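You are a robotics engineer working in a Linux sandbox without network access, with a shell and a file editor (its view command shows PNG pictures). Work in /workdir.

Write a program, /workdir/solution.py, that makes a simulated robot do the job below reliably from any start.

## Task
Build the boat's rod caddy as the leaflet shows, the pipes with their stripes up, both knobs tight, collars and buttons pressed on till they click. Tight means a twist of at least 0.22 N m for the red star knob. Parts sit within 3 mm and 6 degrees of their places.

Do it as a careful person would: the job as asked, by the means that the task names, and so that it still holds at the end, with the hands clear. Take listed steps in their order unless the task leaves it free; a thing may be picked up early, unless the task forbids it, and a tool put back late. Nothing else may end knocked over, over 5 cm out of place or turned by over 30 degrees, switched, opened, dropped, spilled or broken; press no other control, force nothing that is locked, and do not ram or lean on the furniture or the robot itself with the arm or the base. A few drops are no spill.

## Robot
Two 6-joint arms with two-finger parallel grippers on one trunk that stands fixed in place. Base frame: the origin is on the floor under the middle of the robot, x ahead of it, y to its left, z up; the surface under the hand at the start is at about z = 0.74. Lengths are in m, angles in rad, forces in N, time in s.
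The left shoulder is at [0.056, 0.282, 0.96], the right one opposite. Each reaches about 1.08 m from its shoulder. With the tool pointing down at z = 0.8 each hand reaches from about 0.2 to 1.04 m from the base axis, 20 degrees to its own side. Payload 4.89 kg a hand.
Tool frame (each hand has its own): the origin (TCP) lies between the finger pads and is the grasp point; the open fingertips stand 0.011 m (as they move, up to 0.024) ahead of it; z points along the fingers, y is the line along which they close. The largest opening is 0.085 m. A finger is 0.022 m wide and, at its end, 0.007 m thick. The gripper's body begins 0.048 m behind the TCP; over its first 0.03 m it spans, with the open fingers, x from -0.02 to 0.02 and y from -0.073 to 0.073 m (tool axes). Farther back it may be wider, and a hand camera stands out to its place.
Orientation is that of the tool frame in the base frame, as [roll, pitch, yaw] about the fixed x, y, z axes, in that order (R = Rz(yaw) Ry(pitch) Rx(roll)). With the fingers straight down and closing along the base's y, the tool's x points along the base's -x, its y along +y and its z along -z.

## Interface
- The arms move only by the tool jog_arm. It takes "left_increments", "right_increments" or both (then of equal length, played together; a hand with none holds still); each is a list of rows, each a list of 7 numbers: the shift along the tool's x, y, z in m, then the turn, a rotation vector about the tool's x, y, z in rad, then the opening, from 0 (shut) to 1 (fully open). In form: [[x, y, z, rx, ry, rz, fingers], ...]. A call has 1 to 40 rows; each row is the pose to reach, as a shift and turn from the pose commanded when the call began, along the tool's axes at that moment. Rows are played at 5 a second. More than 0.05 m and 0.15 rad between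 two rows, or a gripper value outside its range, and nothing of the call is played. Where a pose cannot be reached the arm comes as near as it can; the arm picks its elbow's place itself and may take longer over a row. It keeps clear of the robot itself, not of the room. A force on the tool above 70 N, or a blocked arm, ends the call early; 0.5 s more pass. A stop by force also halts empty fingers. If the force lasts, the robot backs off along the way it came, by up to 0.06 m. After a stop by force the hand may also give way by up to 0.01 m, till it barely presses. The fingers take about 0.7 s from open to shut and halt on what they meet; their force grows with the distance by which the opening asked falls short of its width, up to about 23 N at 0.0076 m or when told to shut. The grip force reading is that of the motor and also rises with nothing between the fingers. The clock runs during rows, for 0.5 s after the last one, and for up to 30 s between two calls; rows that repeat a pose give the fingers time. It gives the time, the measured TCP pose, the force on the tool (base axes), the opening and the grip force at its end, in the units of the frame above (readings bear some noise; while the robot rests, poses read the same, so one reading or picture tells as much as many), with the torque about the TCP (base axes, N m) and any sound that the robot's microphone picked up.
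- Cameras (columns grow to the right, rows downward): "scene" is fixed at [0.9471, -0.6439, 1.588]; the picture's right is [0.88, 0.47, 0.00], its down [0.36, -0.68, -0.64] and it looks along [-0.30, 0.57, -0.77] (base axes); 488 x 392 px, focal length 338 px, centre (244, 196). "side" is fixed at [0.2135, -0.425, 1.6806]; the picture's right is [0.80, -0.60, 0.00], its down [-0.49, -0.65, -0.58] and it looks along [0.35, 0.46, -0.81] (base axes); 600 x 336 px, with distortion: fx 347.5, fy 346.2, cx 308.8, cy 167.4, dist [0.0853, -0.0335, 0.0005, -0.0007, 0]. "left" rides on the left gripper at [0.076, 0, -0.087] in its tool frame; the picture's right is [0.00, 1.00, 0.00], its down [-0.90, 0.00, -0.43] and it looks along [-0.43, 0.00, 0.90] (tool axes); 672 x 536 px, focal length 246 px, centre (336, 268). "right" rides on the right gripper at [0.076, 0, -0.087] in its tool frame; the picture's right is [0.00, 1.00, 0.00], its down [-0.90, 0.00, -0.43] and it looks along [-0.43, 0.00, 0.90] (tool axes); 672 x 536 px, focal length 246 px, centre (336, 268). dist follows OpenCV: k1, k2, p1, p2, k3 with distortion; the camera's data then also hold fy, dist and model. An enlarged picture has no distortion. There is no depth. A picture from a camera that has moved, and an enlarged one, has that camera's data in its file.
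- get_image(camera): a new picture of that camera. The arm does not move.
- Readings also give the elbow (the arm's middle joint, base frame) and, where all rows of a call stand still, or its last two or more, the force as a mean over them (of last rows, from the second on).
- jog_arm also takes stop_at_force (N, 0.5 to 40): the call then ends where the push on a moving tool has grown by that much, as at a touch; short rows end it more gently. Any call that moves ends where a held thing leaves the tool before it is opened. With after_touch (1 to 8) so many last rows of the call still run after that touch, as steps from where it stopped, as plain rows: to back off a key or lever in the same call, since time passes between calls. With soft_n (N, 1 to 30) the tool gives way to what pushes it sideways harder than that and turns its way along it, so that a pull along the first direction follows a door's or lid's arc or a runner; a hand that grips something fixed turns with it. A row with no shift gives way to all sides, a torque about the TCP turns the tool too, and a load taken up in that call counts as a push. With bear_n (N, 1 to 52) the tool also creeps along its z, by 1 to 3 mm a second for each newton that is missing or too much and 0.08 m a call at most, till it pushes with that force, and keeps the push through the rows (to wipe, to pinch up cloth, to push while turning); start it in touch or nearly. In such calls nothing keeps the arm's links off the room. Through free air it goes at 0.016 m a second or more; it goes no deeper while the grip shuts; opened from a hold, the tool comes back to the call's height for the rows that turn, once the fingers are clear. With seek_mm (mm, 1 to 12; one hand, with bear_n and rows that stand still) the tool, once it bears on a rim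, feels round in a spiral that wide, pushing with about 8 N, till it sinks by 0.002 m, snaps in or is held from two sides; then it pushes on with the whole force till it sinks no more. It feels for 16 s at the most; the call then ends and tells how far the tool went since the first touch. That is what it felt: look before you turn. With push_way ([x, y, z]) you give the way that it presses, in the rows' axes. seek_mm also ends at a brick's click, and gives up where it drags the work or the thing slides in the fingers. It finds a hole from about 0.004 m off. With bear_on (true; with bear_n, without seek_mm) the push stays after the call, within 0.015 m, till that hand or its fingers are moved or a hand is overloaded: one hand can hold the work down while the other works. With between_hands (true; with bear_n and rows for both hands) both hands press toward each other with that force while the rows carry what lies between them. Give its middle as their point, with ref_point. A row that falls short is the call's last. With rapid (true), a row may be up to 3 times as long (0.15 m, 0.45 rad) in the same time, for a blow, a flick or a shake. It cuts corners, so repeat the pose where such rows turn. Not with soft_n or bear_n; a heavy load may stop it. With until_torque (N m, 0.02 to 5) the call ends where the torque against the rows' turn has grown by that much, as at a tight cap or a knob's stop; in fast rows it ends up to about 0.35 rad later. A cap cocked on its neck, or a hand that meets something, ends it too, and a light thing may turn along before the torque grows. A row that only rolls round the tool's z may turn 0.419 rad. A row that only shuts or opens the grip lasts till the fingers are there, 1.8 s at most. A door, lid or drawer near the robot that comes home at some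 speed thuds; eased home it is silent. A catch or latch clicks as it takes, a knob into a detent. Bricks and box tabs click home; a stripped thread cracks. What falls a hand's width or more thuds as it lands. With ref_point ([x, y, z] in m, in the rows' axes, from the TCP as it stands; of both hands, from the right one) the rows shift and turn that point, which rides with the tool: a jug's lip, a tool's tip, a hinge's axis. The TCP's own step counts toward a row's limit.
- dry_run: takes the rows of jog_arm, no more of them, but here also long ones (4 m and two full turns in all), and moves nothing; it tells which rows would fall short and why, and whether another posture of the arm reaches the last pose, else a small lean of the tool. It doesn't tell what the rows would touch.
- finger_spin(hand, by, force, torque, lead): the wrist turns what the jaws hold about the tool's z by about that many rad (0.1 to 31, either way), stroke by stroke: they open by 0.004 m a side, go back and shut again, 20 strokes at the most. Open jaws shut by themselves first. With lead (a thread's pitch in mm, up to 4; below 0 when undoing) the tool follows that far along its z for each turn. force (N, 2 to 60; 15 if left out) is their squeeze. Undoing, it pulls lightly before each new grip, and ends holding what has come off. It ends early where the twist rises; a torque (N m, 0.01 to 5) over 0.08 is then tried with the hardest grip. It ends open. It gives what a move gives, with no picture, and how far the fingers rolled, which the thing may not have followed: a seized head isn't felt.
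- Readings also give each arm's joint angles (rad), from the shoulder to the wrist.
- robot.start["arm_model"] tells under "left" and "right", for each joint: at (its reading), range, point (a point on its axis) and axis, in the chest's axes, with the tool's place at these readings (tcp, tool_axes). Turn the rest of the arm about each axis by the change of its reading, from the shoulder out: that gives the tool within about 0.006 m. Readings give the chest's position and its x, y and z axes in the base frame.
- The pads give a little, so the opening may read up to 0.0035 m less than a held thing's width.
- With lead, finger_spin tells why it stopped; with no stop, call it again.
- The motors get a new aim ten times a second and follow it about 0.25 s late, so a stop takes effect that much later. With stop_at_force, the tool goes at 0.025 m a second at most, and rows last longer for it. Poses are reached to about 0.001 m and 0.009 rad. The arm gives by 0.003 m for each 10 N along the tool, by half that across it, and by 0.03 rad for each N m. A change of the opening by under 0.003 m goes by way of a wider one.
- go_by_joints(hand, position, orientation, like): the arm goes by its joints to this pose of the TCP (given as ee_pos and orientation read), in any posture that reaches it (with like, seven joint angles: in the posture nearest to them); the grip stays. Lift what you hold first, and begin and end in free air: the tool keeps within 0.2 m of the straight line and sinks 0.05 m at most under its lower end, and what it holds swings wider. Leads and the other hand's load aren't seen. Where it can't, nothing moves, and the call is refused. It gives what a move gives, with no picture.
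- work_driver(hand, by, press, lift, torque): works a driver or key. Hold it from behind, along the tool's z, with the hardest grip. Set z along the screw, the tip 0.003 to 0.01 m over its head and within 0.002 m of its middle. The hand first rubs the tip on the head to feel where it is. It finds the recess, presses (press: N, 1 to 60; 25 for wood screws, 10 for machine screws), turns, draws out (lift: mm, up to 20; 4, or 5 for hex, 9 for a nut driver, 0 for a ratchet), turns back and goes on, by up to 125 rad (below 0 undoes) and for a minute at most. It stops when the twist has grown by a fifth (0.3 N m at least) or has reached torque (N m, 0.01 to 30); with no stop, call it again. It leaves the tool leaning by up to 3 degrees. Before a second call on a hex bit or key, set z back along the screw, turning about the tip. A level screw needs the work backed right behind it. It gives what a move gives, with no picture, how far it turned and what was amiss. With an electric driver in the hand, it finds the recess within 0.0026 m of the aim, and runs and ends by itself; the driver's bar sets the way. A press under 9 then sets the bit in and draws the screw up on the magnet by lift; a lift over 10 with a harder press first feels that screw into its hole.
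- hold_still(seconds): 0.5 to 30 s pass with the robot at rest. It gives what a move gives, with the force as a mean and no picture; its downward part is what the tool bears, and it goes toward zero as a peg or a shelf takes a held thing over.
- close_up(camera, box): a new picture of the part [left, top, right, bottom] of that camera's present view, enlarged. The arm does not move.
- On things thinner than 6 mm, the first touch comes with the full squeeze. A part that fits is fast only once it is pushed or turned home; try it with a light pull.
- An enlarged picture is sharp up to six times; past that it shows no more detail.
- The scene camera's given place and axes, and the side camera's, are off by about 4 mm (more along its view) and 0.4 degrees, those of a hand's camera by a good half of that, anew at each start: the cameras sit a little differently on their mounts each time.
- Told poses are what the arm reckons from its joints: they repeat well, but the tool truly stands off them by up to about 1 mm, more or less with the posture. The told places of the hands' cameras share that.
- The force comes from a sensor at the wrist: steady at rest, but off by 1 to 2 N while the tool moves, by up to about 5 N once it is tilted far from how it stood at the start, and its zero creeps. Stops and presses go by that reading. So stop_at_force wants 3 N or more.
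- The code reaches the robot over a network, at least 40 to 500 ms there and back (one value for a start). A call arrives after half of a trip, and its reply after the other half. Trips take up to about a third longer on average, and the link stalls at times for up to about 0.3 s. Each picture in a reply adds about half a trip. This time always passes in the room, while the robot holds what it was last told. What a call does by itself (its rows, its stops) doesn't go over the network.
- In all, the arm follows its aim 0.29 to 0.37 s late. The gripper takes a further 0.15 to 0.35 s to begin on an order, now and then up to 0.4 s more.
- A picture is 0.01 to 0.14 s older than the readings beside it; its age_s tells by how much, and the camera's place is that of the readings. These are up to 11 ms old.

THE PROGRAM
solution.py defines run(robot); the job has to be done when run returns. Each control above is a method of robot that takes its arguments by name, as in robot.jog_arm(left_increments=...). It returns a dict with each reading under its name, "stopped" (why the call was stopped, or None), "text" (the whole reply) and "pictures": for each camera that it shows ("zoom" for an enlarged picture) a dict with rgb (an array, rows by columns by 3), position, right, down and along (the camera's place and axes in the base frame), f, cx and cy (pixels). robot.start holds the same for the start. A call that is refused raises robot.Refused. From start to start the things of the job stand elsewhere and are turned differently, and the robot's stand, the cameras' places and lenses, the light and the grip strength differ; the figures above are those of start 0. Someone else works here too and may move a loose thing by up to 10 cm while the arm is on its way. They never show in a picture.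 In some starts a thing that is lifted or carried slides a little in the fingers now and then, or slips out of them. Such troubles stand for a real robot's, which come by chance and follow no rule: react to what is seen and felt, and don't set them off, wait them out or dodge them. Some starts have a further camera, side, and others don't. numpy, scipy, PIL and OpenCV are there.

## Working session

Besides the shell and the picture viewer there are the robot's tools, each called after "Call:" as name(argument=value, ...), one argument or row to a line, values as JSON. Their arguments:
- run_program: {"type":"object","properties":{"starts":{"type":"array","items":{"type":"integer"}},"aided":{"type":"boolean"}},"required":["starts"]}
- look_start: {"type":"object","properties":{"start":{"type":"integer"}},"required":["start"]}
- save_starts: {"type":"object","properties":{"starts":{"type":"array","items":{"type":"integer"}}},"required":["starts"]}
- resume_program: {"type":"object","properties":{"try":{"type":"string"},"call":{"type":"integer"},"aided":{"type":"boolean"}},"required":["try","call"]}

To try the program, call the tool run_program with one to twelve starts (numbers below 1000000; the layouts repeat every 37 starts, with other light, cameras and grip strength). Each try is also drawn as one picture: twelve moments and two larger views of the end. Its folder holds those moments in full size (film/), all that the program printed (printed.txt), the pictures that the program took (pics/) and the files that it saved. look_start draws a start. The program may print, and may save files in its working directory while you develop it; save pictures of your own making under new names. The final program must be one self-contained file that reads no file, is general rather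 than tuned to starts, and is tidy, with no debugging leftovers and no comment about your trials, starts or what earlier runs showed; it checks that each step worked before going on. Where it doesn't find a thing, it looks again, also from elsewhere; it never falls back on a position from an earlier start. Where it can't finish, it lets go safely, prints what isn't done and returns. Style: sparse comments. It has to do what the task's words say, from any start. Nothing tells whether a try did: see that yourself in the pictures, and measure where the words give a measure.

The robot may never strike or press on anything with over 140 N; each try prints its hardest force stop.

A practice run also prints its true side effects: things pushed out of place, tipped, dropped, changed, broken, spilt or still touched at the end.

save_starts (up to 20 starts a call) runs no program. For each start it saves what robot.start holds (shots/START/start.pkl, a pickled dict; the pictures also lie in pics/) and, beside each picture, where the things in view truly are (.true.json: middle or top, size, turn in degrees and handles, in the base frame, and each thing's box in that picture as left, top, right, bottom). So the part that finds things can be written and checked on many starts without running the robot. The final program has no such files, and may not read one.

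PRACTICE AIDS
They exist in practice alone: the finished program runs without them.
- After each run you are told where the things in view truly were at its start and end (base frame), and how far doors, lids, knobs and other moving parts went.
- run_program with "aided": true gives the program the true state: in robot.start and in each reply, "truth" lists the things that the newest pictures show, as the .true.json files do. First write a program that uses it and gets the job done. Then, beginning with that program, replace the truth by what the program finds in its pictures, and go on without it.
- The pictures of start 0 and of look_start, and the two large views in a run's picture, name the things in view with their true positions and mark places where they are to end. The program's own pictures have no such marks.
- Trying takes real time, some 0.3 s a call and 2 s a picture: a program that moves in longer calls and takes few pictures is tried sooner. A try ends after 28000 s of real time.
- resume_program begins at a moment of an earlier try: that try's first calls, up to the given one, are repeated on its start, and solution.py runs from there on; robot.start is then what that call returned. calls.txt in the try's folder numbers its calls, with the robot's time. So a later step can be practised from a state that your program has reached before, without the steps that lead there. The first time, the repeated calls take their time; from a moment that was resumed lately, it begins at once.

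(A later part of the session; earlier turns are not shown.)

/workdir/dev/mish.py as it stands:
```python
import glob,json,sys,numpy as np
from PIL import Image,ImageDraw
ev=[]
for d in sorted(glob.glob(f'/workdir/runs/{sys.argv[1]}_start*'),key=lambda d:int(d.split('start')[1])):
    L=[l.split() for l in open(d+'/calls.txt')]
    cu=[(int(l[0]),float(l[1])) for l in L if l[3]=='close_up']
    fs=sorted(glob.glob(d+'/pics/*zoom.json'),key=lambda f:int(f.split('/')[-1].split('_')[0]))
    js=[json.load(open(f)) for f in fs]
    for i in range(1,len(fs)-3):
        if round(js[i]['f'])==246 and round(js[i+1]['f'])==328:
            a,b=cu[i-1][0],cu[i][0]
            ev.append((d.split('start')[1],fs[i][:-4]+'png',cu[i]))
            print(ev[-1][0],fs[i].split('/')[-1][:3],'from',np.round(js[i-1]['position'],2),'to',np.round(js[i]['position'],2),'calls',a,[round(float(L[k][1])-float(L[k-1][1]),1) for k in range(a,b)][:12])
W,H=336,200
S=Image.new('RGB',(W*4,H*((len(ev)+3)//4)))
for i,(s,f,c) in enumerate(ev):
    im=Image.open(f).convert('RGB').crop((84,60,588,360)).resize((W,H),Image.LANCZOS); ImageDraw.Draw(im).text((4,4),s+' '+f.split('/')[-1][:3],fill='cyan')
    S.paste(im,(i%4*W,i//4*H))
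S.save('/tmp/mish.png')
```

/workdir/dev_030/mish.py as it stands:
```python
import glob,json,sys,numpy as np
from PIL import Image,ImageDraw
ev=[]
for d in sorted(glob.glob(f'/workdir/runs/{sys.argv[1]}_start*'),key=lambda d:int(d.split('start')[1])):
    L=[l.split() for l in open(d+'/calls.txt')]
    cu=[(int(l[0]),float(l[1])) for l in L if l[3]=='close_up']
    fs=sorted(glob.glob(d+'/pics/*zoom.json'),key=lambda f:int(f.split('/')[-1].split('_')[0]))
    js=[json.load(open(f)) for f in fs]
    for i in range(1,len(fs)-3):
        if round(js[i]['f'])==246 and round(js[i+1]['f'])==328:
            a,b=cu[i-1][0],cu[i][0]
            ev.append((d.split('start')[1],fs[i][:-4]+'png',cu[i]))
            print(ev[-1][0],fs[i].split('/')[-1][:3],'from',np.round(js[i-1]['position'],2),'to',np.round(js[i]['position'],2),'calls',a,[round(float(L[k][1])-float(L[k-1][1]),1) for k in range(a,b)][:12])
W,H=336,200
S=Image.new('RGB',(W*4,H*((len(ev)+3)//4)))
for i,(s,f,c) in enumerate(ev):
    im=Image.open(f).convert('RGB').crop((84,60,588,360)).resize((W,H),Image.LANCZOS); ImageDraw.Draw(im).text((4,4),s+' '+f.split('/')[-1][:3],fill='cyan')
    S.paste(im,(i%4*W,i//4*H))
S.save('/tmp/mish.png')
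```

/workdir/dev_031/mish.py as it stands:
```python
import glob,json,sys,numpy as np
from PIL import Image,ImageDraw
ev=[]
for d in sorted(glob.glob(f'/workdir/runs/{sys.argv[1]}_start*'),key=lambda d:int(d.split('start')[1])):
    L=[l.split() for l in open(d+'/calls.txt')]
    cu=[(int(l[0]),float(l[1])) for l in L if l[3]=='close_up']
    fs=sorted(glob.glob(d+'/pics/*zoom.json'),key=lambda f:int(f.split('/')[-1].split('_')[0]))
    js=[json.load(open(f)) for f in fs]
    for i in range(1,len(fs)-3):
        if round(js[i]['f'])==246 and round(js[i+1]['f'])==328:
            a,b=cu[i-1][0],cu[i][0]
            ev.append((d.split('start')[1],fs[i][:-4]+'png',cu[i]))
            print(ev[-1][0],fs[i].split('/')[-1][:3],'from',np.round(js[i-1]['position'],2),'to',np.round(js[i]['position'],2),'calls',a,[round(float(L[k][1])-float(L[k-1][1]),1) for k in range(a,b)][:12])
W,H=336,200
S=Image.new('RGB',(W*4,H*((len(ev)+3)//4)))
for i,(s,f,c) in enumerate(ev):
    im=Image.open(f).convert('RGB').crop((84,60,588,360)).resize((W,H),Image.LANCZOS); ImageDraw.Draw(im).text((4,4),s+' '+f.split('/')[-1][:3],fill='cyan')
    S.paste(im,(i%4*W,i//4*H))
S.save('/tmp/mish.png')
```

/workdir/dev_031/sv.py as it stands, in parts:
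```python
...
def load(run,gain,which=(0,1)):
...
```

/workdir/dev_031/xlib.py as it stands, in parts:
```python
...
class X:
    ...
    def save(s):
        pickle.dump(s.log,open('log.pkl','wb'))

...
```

Call:
run_program(
  starts=[30,31,32,33,34,35,36,504,619,731],
)

```text
start 30: the program ran to its end; ended at 1114 s after 469 calls; force stops 0; side effects: none; picture: runs/032_start30/film.png
truly, at the start (base frame, m): blue butt cup middle [0.639, -0.193, 0.754], turned 79.0 degrees; white rod pipe middle [1.027, 0.217, 0.822], turned 165.0 degrees; blue butt cup middle [0.769, -0.302, 0.754], turned -158.0 degrees; white rod pipe middle [0.967, 0.13, 0.822], turned 65.0 degrees; blue butt cup middle [0.668, -0.271, 0.754], turned -23.0 degrees; white rod pipe middle [0.808, 0.335, 0.822], turned 99.0 degrees; black post middle [0.624, -0.378, 0.782], turned -37.0 degrees; black post middle [0.887, -0.372, 0.782], turned 150.0 degrees; holed yoke board middle [0.887, 0.042, 0.746], turned -90.0 degrees; green pliers sheath middle [0.841, -0.24, 0.78], turned -12.0 degrees; orange lure cup middle [0.909, -0.272, 0.776], turned 164.0 degrees; flared collar middle [0.656, 0.321, 0.753], turned -142.0 degrees; yellow leash button middle [0.651, 0.191, 0.749], turned 97.0 degrees; flared collar middle [0.68, 0.428, 0.753], turned 101.0 degrees; yellow leash button middle [0.629, 0.051, 0.749], turned 122.0 degrees; flared collar middle [0.821, 0.418, 0.753], turned -2.0 degrees
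truly, at the end (base frame, m): blue butt cup middle [0.769, 0.016, 0.764], turned 93.0 degrees; white rod pipe middle [0.769, 0.016, 0.837], turned 120.0 degrees; blue butt cup middle [0.769, 0.167, 0.764], turned -128.0 degrees; white rod pipe middle [0.769, 0.092, 0.837], turned 95.0 degrees; blue butt cup middle [0.769, 0.092, 0.764], turned -129.0 degrees; white rod pipe middle [0.769, 0.167, 0.837], turned 83.0 degrees; black post middle [0.769, -0.159, 0.804], turned -22.0 degrees; black post middle [0.769, 0.241, 0.804], turned -165.0 degrees; holed yoke board middle [0.769, 0.042, 0.853], turned -90.0 degrees; green pliers sheath middle [0.769, -0.039, 0.833], turned 90.0 degrees; orange lure cup middle [0.769, -0.094, 0.835], turned 179.0 degrees; flared collar middle [0.769, 0.092, 0.917], turned 173.0 degrees; yellow leash button middle [0.726, 0.129, 0.771], turned 97.0 degrees; flared collar middle [0.769, 0.016, 0.917], turned 71.0 degrees; yellow leash button middle [0.726, -0.021, 0.772], turned 107.0 degrees; flared collar middle [0.769, 0.167, 0.917], turned -32.0 degrees

start 31: the program ran to its end; ended at 1209 s after 504 calls; force stops 0; side effects: none; picture: runs/032_start31/film.png
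truly, at the start (base frame, m): blue butt cup middle [0.77, -0.138, 0.754], turned -74.0 degrees; white rod pipe middle [0.834, 0.477, 0.822], turned 60.0 degrees; blue butt cup middle [0.959, -0.176, 0.754], turned -143.0 degrees; white rod pipe middle [0.716, 0.366, 0.822], turned 78.0 degrees; blue butt cup middle [0.695, -0.223, 0.754], turned 40.0 degrees; white rod pipe middle [0.747, 0.437, 0.822], turned -44.0 degrees; black post middle [0.971, -0.28, 0.782], turned 66.0 degrees; black post middle [0.924, -0.243, 0.782], turned 15.0 degrees; holed yoke board middle [0.961, 0.123, 0.746], turned -91.0 degrees; green pliers sheath middle [0.664, -0.138, 0.78], turned 169.0 degrees; orange lure cup middle [0.681, -0.343, 0.776], turned 20.0 degrees; flared collar middle [0.689, 0.517, 0.753], turned 176.0 degrees; yellow leash button middle [0.708, 0.234, 0.749], turned -86.0 degrees; flared collar middle [0.969, 0.482, 0.753], turned 134.0 degrees; yellow leash button middle [0.687, 0.287, 0.749], turned -155.0 degrees; flared collar middle [0.809, 0.559, 0.753], turned -63.0 degrees
truly, at the end (base frame, m): blue butt cup middle [0.82, 0.191, 0.764], turned -90.0 degrees; white rod pipe middle [0.819, 0.266, 0.837], turned 59.0 degrees; blue butt cup middle [0.82, 0.116, 0.764], turned -112.0 degrees; white rod pipe middle [0.819, 0.191, 0.837], turned 62.0 degrees; blue butt cup middle [0.819, 0.266, 0.764], turned 128.0 degrees; white rod pipe middle [0.82, 0.116, 0.838], turned -66.0 degrees; black post middle [0.82, 0.341, 0.804], turned 110.0 degrees; black post middle [0.82, -0.059, 0.804], turned 32.0 degrees; holed yoke board middle [0.82, 0.141, 0.853], turned -90.0 degrees; green pliers sheath middle [0.82, 0.061, 0.833], turned 90.0 degrees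; orange lure cup middle [0.82, 0.005, 0.835], turned 50.0 degrees; flared collar middle [0.819, 0.267, 0.917], turned 145.0 degrees; yellow leash button middle [0.776, 0.229, 0.771], turned -85.0 degrees; flared collar middle [0.82, 0.116, 0.918], turned 103.0 degrees; yellow leash button middle [0.777, 0.154, 0.771], turned -140.0 degrees; flared collar middle [0.819, 0.191, 0.917], turned -108.0 degrees

start 32: the program ran to its end; ended at 1283 s after 462 calls; force stops 0; side effects: none; picture: runs/032_start32/film.png
truly, at the start (base frame, m): blue butt cup middle [0.615, -0.294, 0.754], turned -87.0 degrees; white rod pipe middle [0.691, 0.539, 0.822], turned -100.0 degrees; blue butt cup middle [0.703, -0.257, 0.754], turned -92.0 degrees; white rod pipe middle [0.911, 0.407, 0.822], turned -46.0 degrees; blue butt cup middle [0.723, -0.187, 0.754], turned -93.0 degrees; white rod pipe middle [0.672, 0.437, 0.822], turned 18.0 degrees; black post middle [0.587, -0.183, 0.782], turned -141.0 degrees; black post middle [0.622, -0.098, 0.782], turned -55.0 degrees; holed yoke board middle [0.843, 0.088, 0.746], turned -91.0 degrees; green pliers sheath middle [0.626, -0.399, 0.78], turned -160.0 degrees; orange lure cup middle [0.859, -0.283, 0.776], turned -123.0 degrees; flared collar middle [0.76, 0.42, 0.753], turned 2.0 degrees; yellow leash button middle [0.59, 0.225, 0.749], turned -3.0 degrees; flared collar middle [0.721, 0.62, 0.753], turned -130.0 degrees; yellow leash button middle [0.569, 0.153, 0.749], turned 82.0 degrees; flared collar middle [0.581, 0.335, 0.753], turned -149.0 degrees
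truly, at the end (base frame, m): blue butt cup middle [0.72, 0.217, 0.764], turned -42.0 degrees; white rod pipe middle [0.72, 0.068, 0.837], turned -131.0 degrees; blue butt cup middle [0.72, 0.067, 0.764], turned -21.0 degrees; white rod pipe middle [0.72, 0.142, 0.837], turned -62.0 degrees; blue butt cup middle [0.72, 0.142, 0.764], turned -75.0 degrees; white rod pipe middle [0.721, 0.217, 0.837], turned -57.0 degrees; black post middle [0.719, -0.108, 0.804], turned -141.0 degrees; black post middle [0.721, 0.292, 0.804], turned -26.0 degrees; holed yoke board middle [0.719, 0.092, 0.853], turned -90.0 degrees; green pliers sheath middle [0.72, 0.012, 0.833], turned -91.0 degrees; orange lure cup middle [0.719, -0.043, 0.835], turned -92.0 degrees; flared collar middle [0.721, 0.217, 0.917], turned -14.0 degrees; yellow leash button middle [0.677, 0.105, 0.771], turned -18.0 degrees; flared collar middle [0.72, 0.068, 0.917], turned -175.0 degrees; yellow leash button middle [0.677, 0.03, 0.771], turned 67.0 degrees; flared collar middle [0.72, 0.142, 0.917], turned -120.0 degrees

start 33: the program ran to its end; ended at 1151 s after 453 calls; force stops 0; side effects: none; picture: runs/032_start33/film.png
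truly, at the start (base frame, m): blue butt cup middle [0.593, -0.086, 0.754], turned -156.0 degrees; white rod pipe middle [0.827, 0.402, 0.822], turned -95.0 degrees; blue butt cup middle [0.708, -0.339, 0.754], turned -45.0 degrees; white rod pipe middle [0.596, 0.689, 0.822], turned -134.0 degrees; blue butt cup middle [0.597, -0.212, 0.754], turned 25.0 degrees; white rod pipe middle [0.905, 0.399, 0.822], turned 143.0 degrees; black post middle [0.824, 0.045, 0.782], turned 31.0 degrees; black post middle [0.82, -0.029, 0.782], turned 80.0 degrees; holed yoke board middle [0.892, -0.04, 0.746], turned -89.0 degrees; green pliers sheath middle [0.742, -0.107, 0.78], turned 104.0 degrees; orange lure cup middle [0.703, -0.251, 0.776], turned -102.0 degrees; flared collar middle [0.613, 0.232, 0.753], turned 96.0 degrees; yellow leash button middle [0.735, 0.533, 0.749], turned 7.0 degrees; flared collar middle [0.678, 0.664, 0.753], turned -40.0 degrees; yellow leash button middle [0.875, 0.338, 0.749], turned -78.0 degrees; flared collar middle [0.857, 0.565, 0.753], turned -113.0 degrees
truly, at the end (base frame, m): blue butt cup middle [0.719, 0.316, 0.764], turned -126.0 degrees; white rod pipe middle [0.719, 0.241, 0.837], turned -111.0 degrees; blue butt cup middle [0.719, 0.166, 0.764], turned -30.0 degrees; white rod pipe middle [0.719, 0.166, 0.837], turned 166.0 degrees; blue butt cup middle [0.719, 0.241, 0.764], turned -95.0 degrees; white rod pipe middle [0.719, 0.316, 0.837], turned 143.0 degrees; black post middle [0.719, 0.391, 0.804], turned 61.0 degrees; black post middle [0.719, -0.008, 0.804], turned 79.0 degrees; holed yoke board middle [0.719, 0.191, 0.853], turned -90.0 degrees; green pliers sheath middle [0.718, 0.11, 0.833], turned 90.0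 degrees; orange lure cup middle [0.718, 0.056, 0.835], turned -72.0 degrees; flared collar middle [0.719, 0.241, 0.917], turned 169.0 degrees; yellow leash button middle [0.676, 0.279, 0.772], turned -9.0 degrees; flared collar middle [0.719, 0.166, 0.917], turned -86.0 degrees; yellow leash button middle [0.676, 0.204, 0.771], turned -168.0 degrees; flared collar middle [0.719, 0.316, 0.917], turned -128.0 degrees

start 34: the program ran to its end; ended at 1107 s after 492 calls; force stops 0; side effects: none; picture: runs/032_start34/film.png
truly, at the start (base frame, m): blue butt cup middle [0.647, -0.267, 0.754], turned -74.0 degrees; white rod pipe middle [0.865, 0.338, 0.822], turned -41.0 degrees; blue butt cup middle [0.852, -0.319, 0.754], turned 176.0 degrees; white rod pipe middle [0.808, 0.551, 0.822], turned -171.0 degrees; blue butt cup middle [0.905, -0.24, 0.754], turned -165.0 degrees; white rod pipe middle [0.754, 0.328, 0.822], turned 53.0 degrees; black post middle [0.831, -0.402, 0.782], turned -40.0 degrees; black post middle [0.596, -0.104, 0.782], turned -113.0 degrees; holed yoke board middle [0.875, 0.04, 0.746], turned -90.0 degrees; green pliers sheath middle [0.645, -0.411, 0.78], turned -162.0 degrees; orange lure cup middle [0.729, -0.272, 0.776], turned -95.0 degrees; flared collar middle [0.844, 0.471, 0.753], turned -159.0 degrees; yellow leash button middle [0.626, 0.431, 0.749], turned -28.0 degrees; flared collar middle [0.67, 0.337, 0.753], turned -90.0 degrees; yellow leash button middle [0.618, 0.214, 0.749], turned -68.0 degrees; flared collar middle [0.745, 0.418, 0.753], turned -116.0 degrees
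truly, at the end (base frame, m): blue butt cup middle [0.768, 0.166, 0.764], turned -45.0 degrees; white rod pipe middle [0.768, 0.017, 0.837], turned -24.0 degrees; blue butt cup middle [0.769, 0.017, 0.764], turned 148.0 degrees; white rod pipe middle [0.768, 0.167, 0.837], turned 159.0 degrees; blue butt cup middle [0.769, 0.091, 0.764], turned -150.0 degrees; white rod pipe middle [0.769, 0.091, 0.837], turned 37.0 degrees; black post middle [0.769, 0.241, 0.804], turned 5.0 degrees; black post middle [0.769, -0.159, 0.804], turned -112.0 degrees; holed yoke board middle [0.769, 0.042, 0.853], turned -90.0 degrees; green pliers sheath middle [0.769, -0.038, 0.833], turned -90.0 degrees; orange lure cup middle [0.769, -0.094, 0.835], turned -80.0 degrees; flared collar middle [0.768, 0.017, 0.917], turned -170.0 degrees; yellow leash button middle [0.726, 0.129, 0.771], turned -58.0 degrees; flared collar middle [0.769, 0.091, 0.917], turned -165.0 degrees; yellow leash button middle [0.726, 0.054, 0.771], turned -83.0 degrees; flared collar middle [0.768, 0.167, 0.917], turned 167.0 degrees

start 35: the program ran to its end; ended at 1164 s after 476 calls; force stops 0; side effects: none; picture: runs/032_start35/film.png
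truly, at the start (base frame, m): blue butt cup middle [0.938, -0.239, 0.754], turned -61.0 degrees; white rod pipe middle [1.006, 0.381, 0.822], turned -51.0 degrees; blue butt cup middle [0.859, -0.335, 0.754], turned -77.0 degrees; white rod pipe middle [0.706, 0.559, 0.822], turned -54.0 degrees; blue butt cup middle [0.698, -0.246, 0.754], turned 76.0 degrees; white rod pipe middle [0.924, 0.386, 0.822], turned -169.0 degrees; black post middle [1.008, 0.115, 0.782], turned 76.0 degrees; black post middle [0.921, -0.366, 0.782], turned -51.0 degrees; holed yoke board middle [0.923, 0.103, 0.746], turned -90.0 degrees; green pliers sheath middle [0.698, -0.324, 0.78], turned 175.0 degrees; orange lure cup middle [0.837, -0.25, 0.776], turned 22.0 degrees; flared collar middle [0.903, 0.482, 0.753], turned -31.0 degrees; yellow leash button middle [0.774, -0.178, 0.749], turned -78.0 degrees; flared collar middle [0.767, 0.383, 0.753], turned -101.0 degrees; yellow leash button middle [0.72, 0.142, 0.749], turned 35.0 degrees; flared collar middle [0.802, 0.51, 0.753], turned 81.0 degrees
truly, at the end (base frame, m): blue butt cup middle [0.819, 0.142, 0.764], turned 0.0 degrees; white rod pipe middle [0.819, 0.068, 0.837], turned 36.0 degrees; blue butt cup middle [0.819, 0.067, 0.764], turned -20.0 degrees; white rod pipe middle [0.82, 0.142, 0.837], turned -82.0 degrees; blue butt cup middle [0.819, 0.217, 0.764], turned -148.0 degrees; white rod pipe middle [0.819, 0.217, 0.837], turned 161.0 degrees; black post middle [0.819, 0.292, 0.804], turned 75.0 degrees; black post middle [0.818, -0.108, 0.804], turned -36.0 degrees; holed yoke board middle [0.819, 0.092, 0.853], turned -90.0 degrees; green pliers sheath middle [0.819, 0.011, 0.833], turned -90.0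 degrees; orange lure cup middle [0.819, -0.043, 0.835], turned 37.0 degrees; flared collar middle [0.82, 0.142, 0.917], turned -61.0 degrees; yellow leash button middle [0.776, 0.03, 0.771], turned -64.0 degrees; flared collar middle [0.819, 0.217, 0.917], turned -101.0 degrees; yellow leash button middle [0.776, 0.105, 0.771], turned 35.0 degrees; flared collar middle [0.819, 0.068, 0.917], turned 51.0 degrees

start 36: the program ran to its end; ended at 1271 s after 494 calls; force stops 0; side effects: none; picture: runs/032_start36/film.png
truly, at the start (base frame, m): blue butt cup middle [0.88, -0.022, 0.754], turned -139.0 degrees; white rod pipe middle [0.678, 0.565, 0.822], turned 48.0 degrees; blue butt cup middle [0.622, -0.208, 0.754], turned -8.0 degrees; white rod pipe middle [0.763, 0.558, 0.822], turned 13.0 degrees; blue butt cup middle [0.71, -0.239, 0.754], turned 131.0 degrees; white rod pipe middle [0.863, 0.647, 0.822], turned -19.0 degrees; black post middle [0.876, -0.1, 0.782], turned -96.0 degrees; black post middle [0.591, -0.089, 0.782], turned 60.0 degrees; holed yoke board middle [0.843, 0.26, 0.746], turned -84.0 degrees; green pliers sheath middle [0.594, 0.2, 0.78], turned 164.0 degrees; orange lure cup middle [0.601, 0.074, 0.776], turned 69.0 degrees; flared collar middle [0.611, 0.416, 0.753], turned -83.0 degrees; yellow leash button middle [0.546, 0.431, 0.749], turned -149.0 degrees; flared collar middle [0.594, 0.547, 0.753], turned 131.0 degrees; yellow leash button middle [0.625, 0.341, 0.749], turned 50.0 degrees; flared collar middle [0.606, 0.682, 0.753], turned -52.0 degrees
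truly, at the end (base frame, m): blue butt cup middle [0.719, 0.367, 0.764], turned -19.0 degrees; white rod pipe middle [0.719, 0.292, 0.837], turned 18.0 degrees; blue butt cup middle [0.719, 0.217, 0.764], turned 22.0 degrees; white rod pipe middle [0.719, 0.217, 0.837], turned -16.0 degrees; blue butt cup middle [0.719, 0.292, 0.764], turned 163.0 degrees; white rod pipe middle [0.719, 0.367, 0.837], turned -33.0 degrees; black post middle [0.719, 0.042, 0.804], turned -81.0 degrees; black post middle [0.719, 0.442, 0.804], turned 105.0 degrees; holed yoke board middle [0.719, 0.242, 0.853], turned -90.0 degrees; green pliers sheath middle [0.719, 0.162, 0.833], turned 90.0 degrees; orange lure cup middle [0.719, 0.107, 0.835], turned 99.0 degrees; flared collar middle [0.719, 0.292, 0.917], turned -158.0 degrees; yellow leash button middle [0.677, 0.254, 0.772], turned -104.0 degrees; flared collar middle [0.719, 0.367, 0.917], turned 116.0 degrees; yellow leash button middle [0.677, 0.329, 0.771], turned 50.0 degrees; flared collar middle [0.719, 0.217, 0.917], turned -97.0 degrees

start 504: the program ran to its end; ended at 1366 s after 537 calls; force stops 0; side effects: none; picture: runs/032_start504/film.png
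truly, at the start (base frame, m): blue butt cup middle [0.691, 0.053, 0.754], turned 170.0 degrees; white rod pipe middle [0.992, 0.508, 0.822], turned 108.0 degrees; blue butt cup middle [0.676, -0.096, 0.754], turned -6.0 degrees; white rod pipe middle [0.711, 0.626, 0.822], turned -162.0 degrees; blue butt cup middle [0.876, -0.135, 0.754], turned 85.0 degrees; white rod pipe middle [0.824, 0.544, 0.822], turned -163.0 degrees; black post middle [0.912, -0.014, 0.782], turned -23.0 degrees; black post middle [0.924, -0.195, 0.782], turned -109.0 degrees; holed yoke board middle [0.93, 0.239, 0.746], turned -88.0 degrees; green pliers sheath middle [0.785, -0.052, 0.78], turned 9.0 degrees; orange lure cup middle [1.003, -0.173, 0.776], turned 177.0 degrees; flared collar middle [0.657, 0.307, 0.753], turned 159.0 degrees; yellow leash button middle [0.7, 0.174, 0.749], turned -153.0 degrees; flared collar middle [0.701, 0.478, 0.753], turned -85.0 degrees; yellow leash button middle [0.693, 0.419, 0.749], turned -74.0 degrees; flared collar middle [0.854, 0.713, 0.753], turned 153.0 degrees
truly, at the end (base frame, m): blue butt cup middle [0.819, 0.292, 0.764], turned -177.0 degrees; white rod pipe middle [0.819, 0.292, 0.837], turned 92.0 degrees; blue butt cup middle [0.82, 0.367, 0.764], turned 23.0 degrees; white rod pipe middle [0.818, 0.217, 0.837], turned 146.0 degrees; blue butt cup middle [0.818, 0.217, 0.764], turned -140.0 degrees; white rod pipe middle [0.82, 0.367, 0.837], turned -178.0 degrees; black post middle [0.819, 0.442, 0.804], turned 7.0 degrees; black post middle [0.818, 0.042, 0.804], turned -94.0 degrees; holed yoke board middle [0.819, 0.242, 0.853], turned -90.0 degrees; green pliers sheath middle [0.819, 0.163, 0.833], turned -90.0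 degrees; orange lure cup middle [0.819, 0.108, 0.835], turned -124.0 degrees; flared collar middle [0.819, 0.292, 0.917], turned 154.0 degrees; yellow leash button middle [0.776, 0.33, 0.771], turned -139.0 degrees; flared collar middle [0.82, 0.367, 0.917], turned -115.0 degrees; yellow leash button middle [0.776, 0.255, 0.772], turned -90.0 degrees; flared collar middle [0.818, 0.217, 0.917], turned 138.0 degrees

start 619: the program ran to its end; ended at 1461 s after 590 calls; force stops 0; side effects: none; picture: runs/032_start619/film.png
truly, at the start (base frame, m): blue butt cup middle [0.804, -0.293, 0.754], turned -144.0 degrees; white rod pipe middle [0.864, 0.388, 0.822], turned -144.0 degrees; blue butt cup middle [0.664, -0.286, 0.754], turned -101.0 degrees; white rod pipe middle [0.997, 0.425, 0.822], turned -55.0 degrees; blue butt cup middle [0.905, -0.176, 0.754], turned -73.0 degrees; white rod pipe middle [0.697, 0.597, 0.822], turned -144.0 degrees; black post middle [0.68, -0.162, 0.782], turned -50.0 degrees; black post middle [0.621, -0.226, 0.782], turned -116.0 degrees; holed yoke board middle [0.887, 0.092, 0.746], turned -90.0 degrees; green pliers sheath middle [0.626, -0.147, 0.78], turned -13.0 degrees; orange lure cup middle [0.747, -0.203, 0.776], turned -6.0 degrees; flared collar middle [0.669, 0.219, 0.753], turned -88.0 degrees; yellow leash button middle [0.63, 0.075, 0.749], turned 103.0 degrees; flared collar middle [0.734, 0.387, 0.753], turned -145.0 degrees; yellow leash button middle [0.647, 0.003, 0.749], turned 142.0 degrees; flared collar middle [0.808, 0.491, 0.753], turned 26.0 degrees
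truly, at the end (base frame, m): blue butt cup middle [0.77, 0.068, 0.764], turned -113.0 degrees; white rod pipe middle [0.769, 0.142, 0.837], turned -159.0 degrees; blue butt cup middle [0.769, 0.217, 0.764], turned -55.0 degrees; white rod pipe middle [0.769, 0.067, 0.837], turned 47.0 degrees; blue butt cup middle [0.77, 0.142, 0.764], turned -58.0 degrees; white rod pipe middle [0.769, 0.217, 0.837], turned -174.0 degrees; black post middle [0.769, -0.108, 0.804], turned -49.0 degrees; black post middle [0.769, 0.292, 0.804], turned -71.0 degrees; holed yoke board middle [0.769, 0.092, 0.853], turned -90.0 degrees; green pliers sheath middle [0.769, 0.013, 0.833], turned -90.0 degrees; orange lure cup middle [0.769, -0.043, 0.835], turned 16.0 degrees; flared collar middle [0.769, 0.142, 0.917], turned -164.0 degrees; yellow leash button middle [0.726, 0.03, 0.772], turned 103.0 degrees; flared collar middle [0.769, 0.067, 0.917], turned -171.0 degrees; yellow leash button middle [0.726, 0.105, 0.772], turned 141.0 degrees; flared collar middle [0.769, 0.217, 0.917], turned 12.0 degrees

start 731: the program ran to its end; ended at 1134 s after 469 calls; force stops 0; side effects: none; picture: runs/032_start731/film.png
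truly, at the start (base frame, m): blue butt cup middle [0.578, -0.291, 0.754], turned 76.0 degrees; white rod pipe middle [0.598, 0.051, 0.822], turned -167.0 degrees; blue butt cup middle [0.595, -0.169, 0.754], turned -68.0 degrees; white rod pipe middle [0.769, 0.352, 0.822], turned -103.0 degrees; blue butt cup middle [0.825, -0.403, 0.754], turned -40.0 degrees; white rod pipe middle [0.709, 0.496, 0.822], turned 72.0 degrees; black post middle [0.568, -0.359, 0.782], turned 20.0 degrees; black post middle [0.691, -0.251, 0.782], turned -38.0 degrees; holed yoke board middle [0.841, 0.026, 0.746], turned -90.0 degrees; green pliers sheath middle [0.592, -0.078, 0.78], turned -80.0 degrees; orange lure cup middle [0.946, -0.192, 0.776], turned 94.0 degrees; flared collar middle [0.691, 0.407, 0.753], turned -21.0 degrees; yellow leash button middle [0.952, 0.237, 0.749], turned 79.0 degrees; flared collar middle [0.889, 0.4, 0.753], turned -169.0 degrees; yellow leash button middle [0.568, 0.139, 0.749], turned 150.0 degrees; flared collar middle [0.595, 0.37, 0.753], turned 117.0 degrees
truly, at the end (base frame, m): blue butt cup middle [0.718, 0.167, 0.764], turned -164.0 degrees; white rod pipe middle [0.718, 0.092, 0.837], turned -166.0 degrees; blue butt cup middle [0.718, 0.092, 0.764], turned -8.0 degrees; white rod pipe middle [0.718, 0.017, 0.837], turned -133.0 degrees; blue butt cup middle [0.718, 0.017, 0.764], turned -10.0 degrees; white rod pipe middle [0.718, 0.167, 0.837], turned 42.0 degrees; black post middle [0.718, 0.242, 0.804], turned 66.0 degrees; black post middle [0.719, -0.158, 0.804], turned -38.0 degrees; holed yoke board middle [0.718, 0.042, 0.853], turned -90.0 degrees; green pliers sheath middle [0.718, -0.038, 0.833], turned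 -90.0 degrees; orange lure cup middle [0.72, -0.093, 0.835], turned 124.0 degrees; flared collar middle [0.718, 0.017, 0.917], turned -96.0 degrees; yellow leash button middle [0.675, 0.13, 0.772], turned 49.0 degrees; flared collar middle [0.718, 0.167, 0.917], turned 177.0 degrees; yellow leash button middle [0.675, 0.055, 0.771], turned 136.0 degrees; flared collar middle [0.718, 0.092, 0.917], turned 88.0 degrees
```

```bash
cd /workdir && cmp solution.py dev/final_032.py && cat runs/032_start*/printed.txt | wc -c && python3 dev/mish.py 032 && python3 - <<'E'
import glob,json,numpy as np
from PIL import Image,ImageDraw
W,H=336,190
S=Image.new('RGB',(W*4,H*3))
for i,s in enumerate([30,31,32,33,34,35,36,504,619,731]):
    d=f'runs/032_start{s}'
    fs=sorted(glob.glob(d+'/pics/*zoom.json'))
    print(s,''.join({246:' W',328:'F',394:'n'}.get(round(json.load(open(f))['f']),'m') for f in fs))
    im=Image.open(fs[-1][:-4]+'png').convert('RGB'); w,h=im.size
    im=im.crop((0,h*0.3,w,h*0.3+w*H/W)).resize((W,H),Image.LANCZOS); ImageDraw.Draw(im).text((4,4),str(s),fill='yellow')
    S.paste(im,(i%4*W,i//4*H))
S.save('/tmp/ends.png')
E
```

```text
0
30 091 from [0.61 0.05 0.9 ] to [0.61 0.05 0.98] calls 68 [1.4, 1.4, 0.1]
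31 463 from [0.8  0.34 1.01] to [0.8  0.34 1.16] calls 402 [1.5, 4.3, 2.2, 1.6, 7.2, 1.6, 1.3, 0.1]
31 514 from [0.89 0.56 0.87] to [0.89 0.56 0.9 ] calls 453 [2.4, 3.1, 2.0, 1.5, 1.4, 0.1]
32 387 from [ 0.84 -0.37  0.95] to [ 0.83 -0.37  0.99] calls 336 [2.0, 3.1, 1.6, 1.6, 0.5]
36 135 from [ 0.63 -0.19  0.9 ] to [ 0.67 -0.11  0.99] calls 100 [1.7, 3.1, 2.6, 1.7, 5.1, 1.7, 1.5, 0.3]
36 173 from [ 0.72 -0.14  0.9 ] to [ 0.72 -0.14  0.93] calls 136 [1.7, 3.1, 1.9, 1.6, 1.5, 0.4]
36 402 from [0.51 0.23 0.95] to [0.62 0.25 1.13] calls 346 [1.7, 3.0, 2.4, 1.7, 4.1, 1.7, 1.4, 0.3]
504 044 from [0.59 0.15 0.9 ] to [0.59 0.15 0.98] calls 31 [1.6, 1.4, 0.3]
504 409 from [ 0.7  -0.07  0.95] to [ 0.72 -0.08  1.09] calls 353 [1.7, 3.1, 2.6, 1.7, 3.6, 1.8, 1.4, 0.2]
504 514 from [0.7  0.65 1.07] to [0.7  0.5  1.13] calls 453 [1.7, 4.5, 2.3, 1.7, 5.9, 1.7, 1.4, 0.3]
619 399 from [ 0.84 -0.12  1.02] to [ 0.84 -0.12  1.1 ] calls 349 [2.3, 1.5, 0.2]
619 518 from [ 0.73 -0.29  0.95] to [ 0.73 -0.29  1.03] calls 463 [1.5, 1.5, 0.2]
30 FFFFFFFFFFFF Wnnn Wnnn Wn WFFF Wnnn Wnnn Wnnn Wnnn Wnnn Wnnn W W W W Wnnn Wnnn Wnnn Wnnnnnnnnnnnn Wnnn Wnnn WnnnFF
31 FFFFFFFFFFFF Wnnn Wnnn Wnnn Wnnn Wnnn Wnnnn Wnnn Wnn Wnnn W W W W Wnnn Wnnn Wnnn Wnnnnnnnnnn WFFFnnn Wnnn Wn WFFF Wnnn WnnnFF
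32 FFFFFFFFFFFF Wnnn Wnnn Wnnn Wnnn Wnnn Wnnn Wnnn Wnnn W W W W Wnnn Wnnn Wnnn Wn WFFF Wnnnnnnnnnnnn Wnnn Wnnn WnnnFF
33 FFFFFFFFFFFF Wnnn Wnnn Wnnn Wnnn Wnnn Wnnn Wnnn Wnnn W W W W Wnnn Wnnn Wnnn Wnnnnnnnnnnnn Wnnn Wnnn WnnnFF
34 FFFFFFFFFFFF Wnnn Wnnn Wnnnnn Wnnn Wnnn Wnnn Wnnn Wnnn W W W W Wnnn Wnnn Wnnn Wnnnnnnnnnnnn Wnnn Wnnn WnnnFF
35 FFFFFFFFFFFF Wnnn Wnnn Wnn Wnnn Wnnn Wnnn Wnnn Wnnn Wnnn W W W W Wnnn Wnnn Wnnn Wnnnnnnnnnnnnn Wnnn Wnnn WnnnFF
36 FFFFFFFFFFFF Wnnn Wnnn Wnnn Wnnn Wn WFFF Wnnn Wn WFFF Wnnn Wnnn Wnnn W W W W Wnnn Wnnn Wn WFFF Wnnn Wnnnnnnnnnnnn Wnnn Wnnn WnnnFF
504 FFFFFFFFFFFF Wn WFFF Wnnn Wnnn Wnnn Wnnn Wnnn Wnnn Wnnn Wnnn W W W W Wnnn Wnn Wnnn Wn WFFF Wnn Wnnn Wnnnnnnnnnn WFFFnnn Wnnn Wnnn WnnnFF
619 FFFFFFFFFFFF Wnnn Wnnn Wnnn Wnnn Wnnn Wnnn Wnnn Wnnn W W W W Wnnn Wnnn WFFF Wnn Wnnn Wnnn Wn WFFF Wnnnnnnnnnnnn Wnnn Wnnn WnnnFF
731 FFFFFFFFFFFF Wnnn Wnnn Wnnn Wnnn Wnnn Wnnn Wnnn Wnnn W W W W Wnnn Wnn Wnnn Wnnn Wnnnnnnnnnnnn Wnnn Wnnn WnnnFF
```

View /tmp/ends.png

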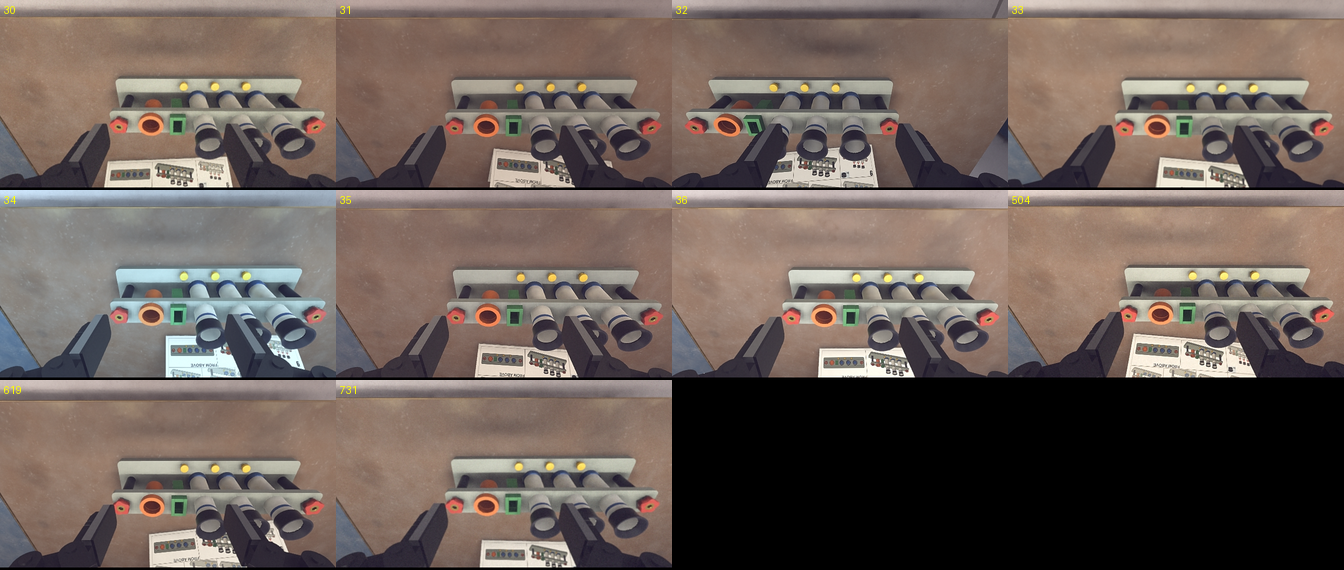

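View /tmp/mish.png

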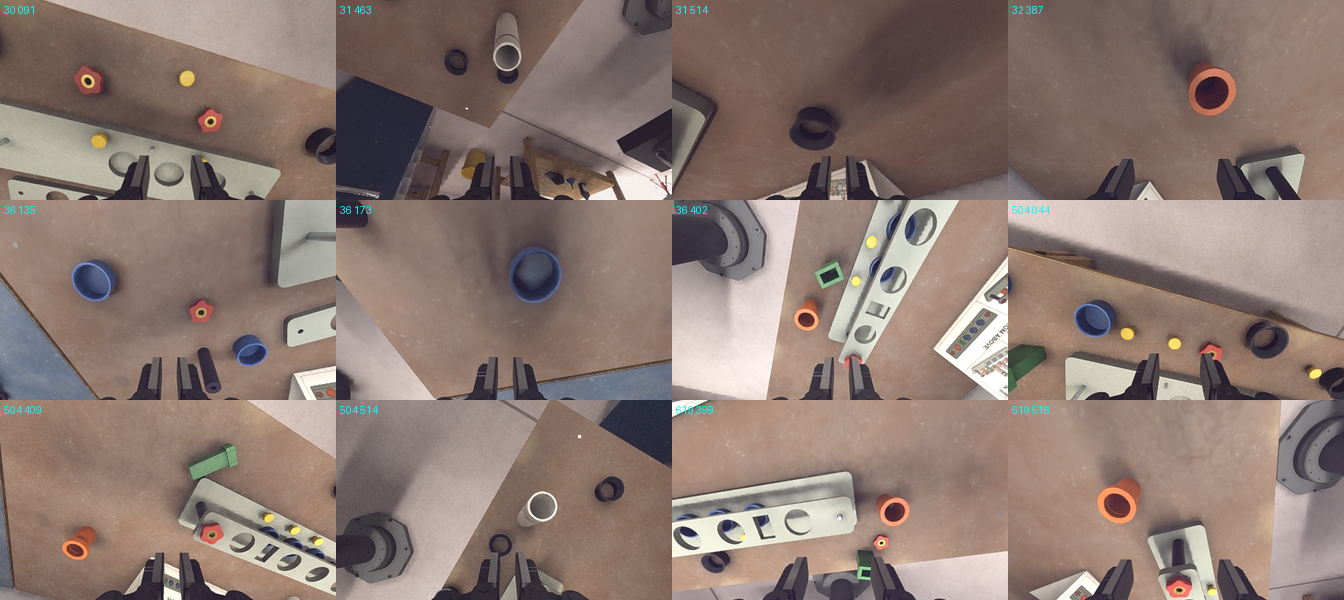

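```bash
cd /workdir && python3 - <<'E'
import glob,json,numpy as np
from PIL import Image,ImageDraw
d='runs/032_start619'
L=[l.split() for l in open(d+'/calls.txt')]
cu=[(int(l[0]),float(l[1])) for l in L if l[3]=='close_up']
fs=sorted(glob.glob(d+'/pics/*zoom.json'))
k=[i for i,f in enumerate(fs) if '/399_' in f][0]
sel=[k-7,k-6,k-5,k-3,k-2,k-1,k+9,k+10]
W,H=336,268
S=Image.new('RGB',(W*4,H*2))
for j,i in enumerate(sel):
    print(fs[i].split('/')[-1][:3],cu[i],np.round(json.load(open(fs[i]))['position'],3))
    im=Image.open(fs[i][:-4]+'png').convert('RGB'); w,h=im.size
    im=im.crop((w*.2,h*.22,w*.8,h*.22+w*.6*H/W)).resize((W,H),Image.LANCZOS); ImageDraw.Draw(im).text((4,4),f'{cu[i][0]}',fill='cyan')
    S.paste(im,(j%4*W,j//4*H))
S.save('/tmp/k.png')
a,b=cu[k-2][0],cu[k][0]
print([round(float(L[n][1])-float(L[n-1][1]),1) for n in range(a,b)])
E
```

```text
226 (189, 492.3) [0.617 0.008 0.899]
233 (196, 510.1) [0.745 0.366 0.999]
291 (250, 625.8) [0.775 0.22  1.02 ]
297 (255, 645.2) [0.587 0.102 0.9  ]
304 (262, 662.3) [ 0.709 -0.15   1.   ]
396 (349, 858.9) [ 0.844 -0.118  1.023]
434 (385, 943.7) [ 0.709 -0.15   0.999]
491 (440, 1063.9) [ 0.792 -0.178  1.021]
[1.7, 1.2, 1.3, 2.6, 2.8, 1.5, 3.6, 1.1, 1.6, 3.7, 1.7, 3.6, 1.1, 1.6, 3.9, 1.6, 3.7, 1.0, 1.7, 3.7, 1.6, 3.7, 1.1, 1.6, 3.7, 1.6, 3.7, 1.0, 1.7, 3.7, 1.6, 3.6, 1.1, 1.7, 3.6, 1.5, 3.7, 1.1, 1.6, 3.7, 1.6, 3.7, 1.1, 1.6, 3.7, 1.6, 3.7, 1.1, 1.8, 3.8, 1.6, 3.8, 1.0, 1.5, 3.6, 1.5, 3.7, 1.0, 1.7, 3.6, 1.7, 3.6, 1.1, 1.6, 3.7, 1.6, 3.8, 1.1, 1.6, 3.7, 1.8, 3.7, 1.0, 1.7, 3.6, 1.7, 3.7, 1.0, 1.7, 3.6, 1.7, 3.6, 1.1, 1.6, 1.7, 1.6, 0.3, 2.3, 1.5, 0.2]
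```

View /tmp/k.png

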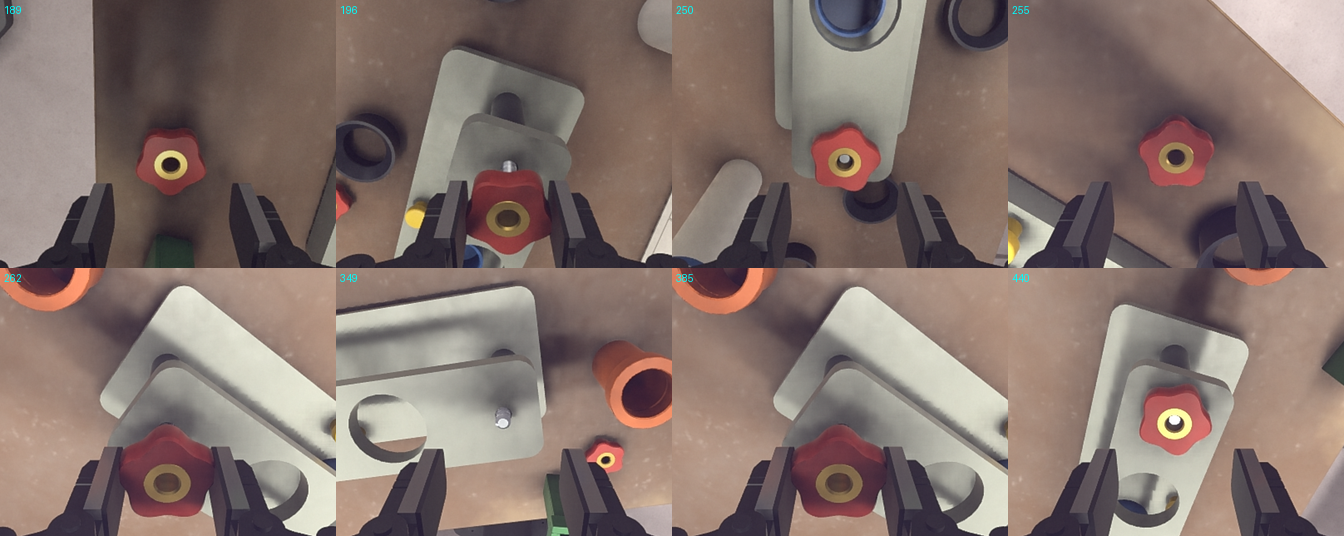

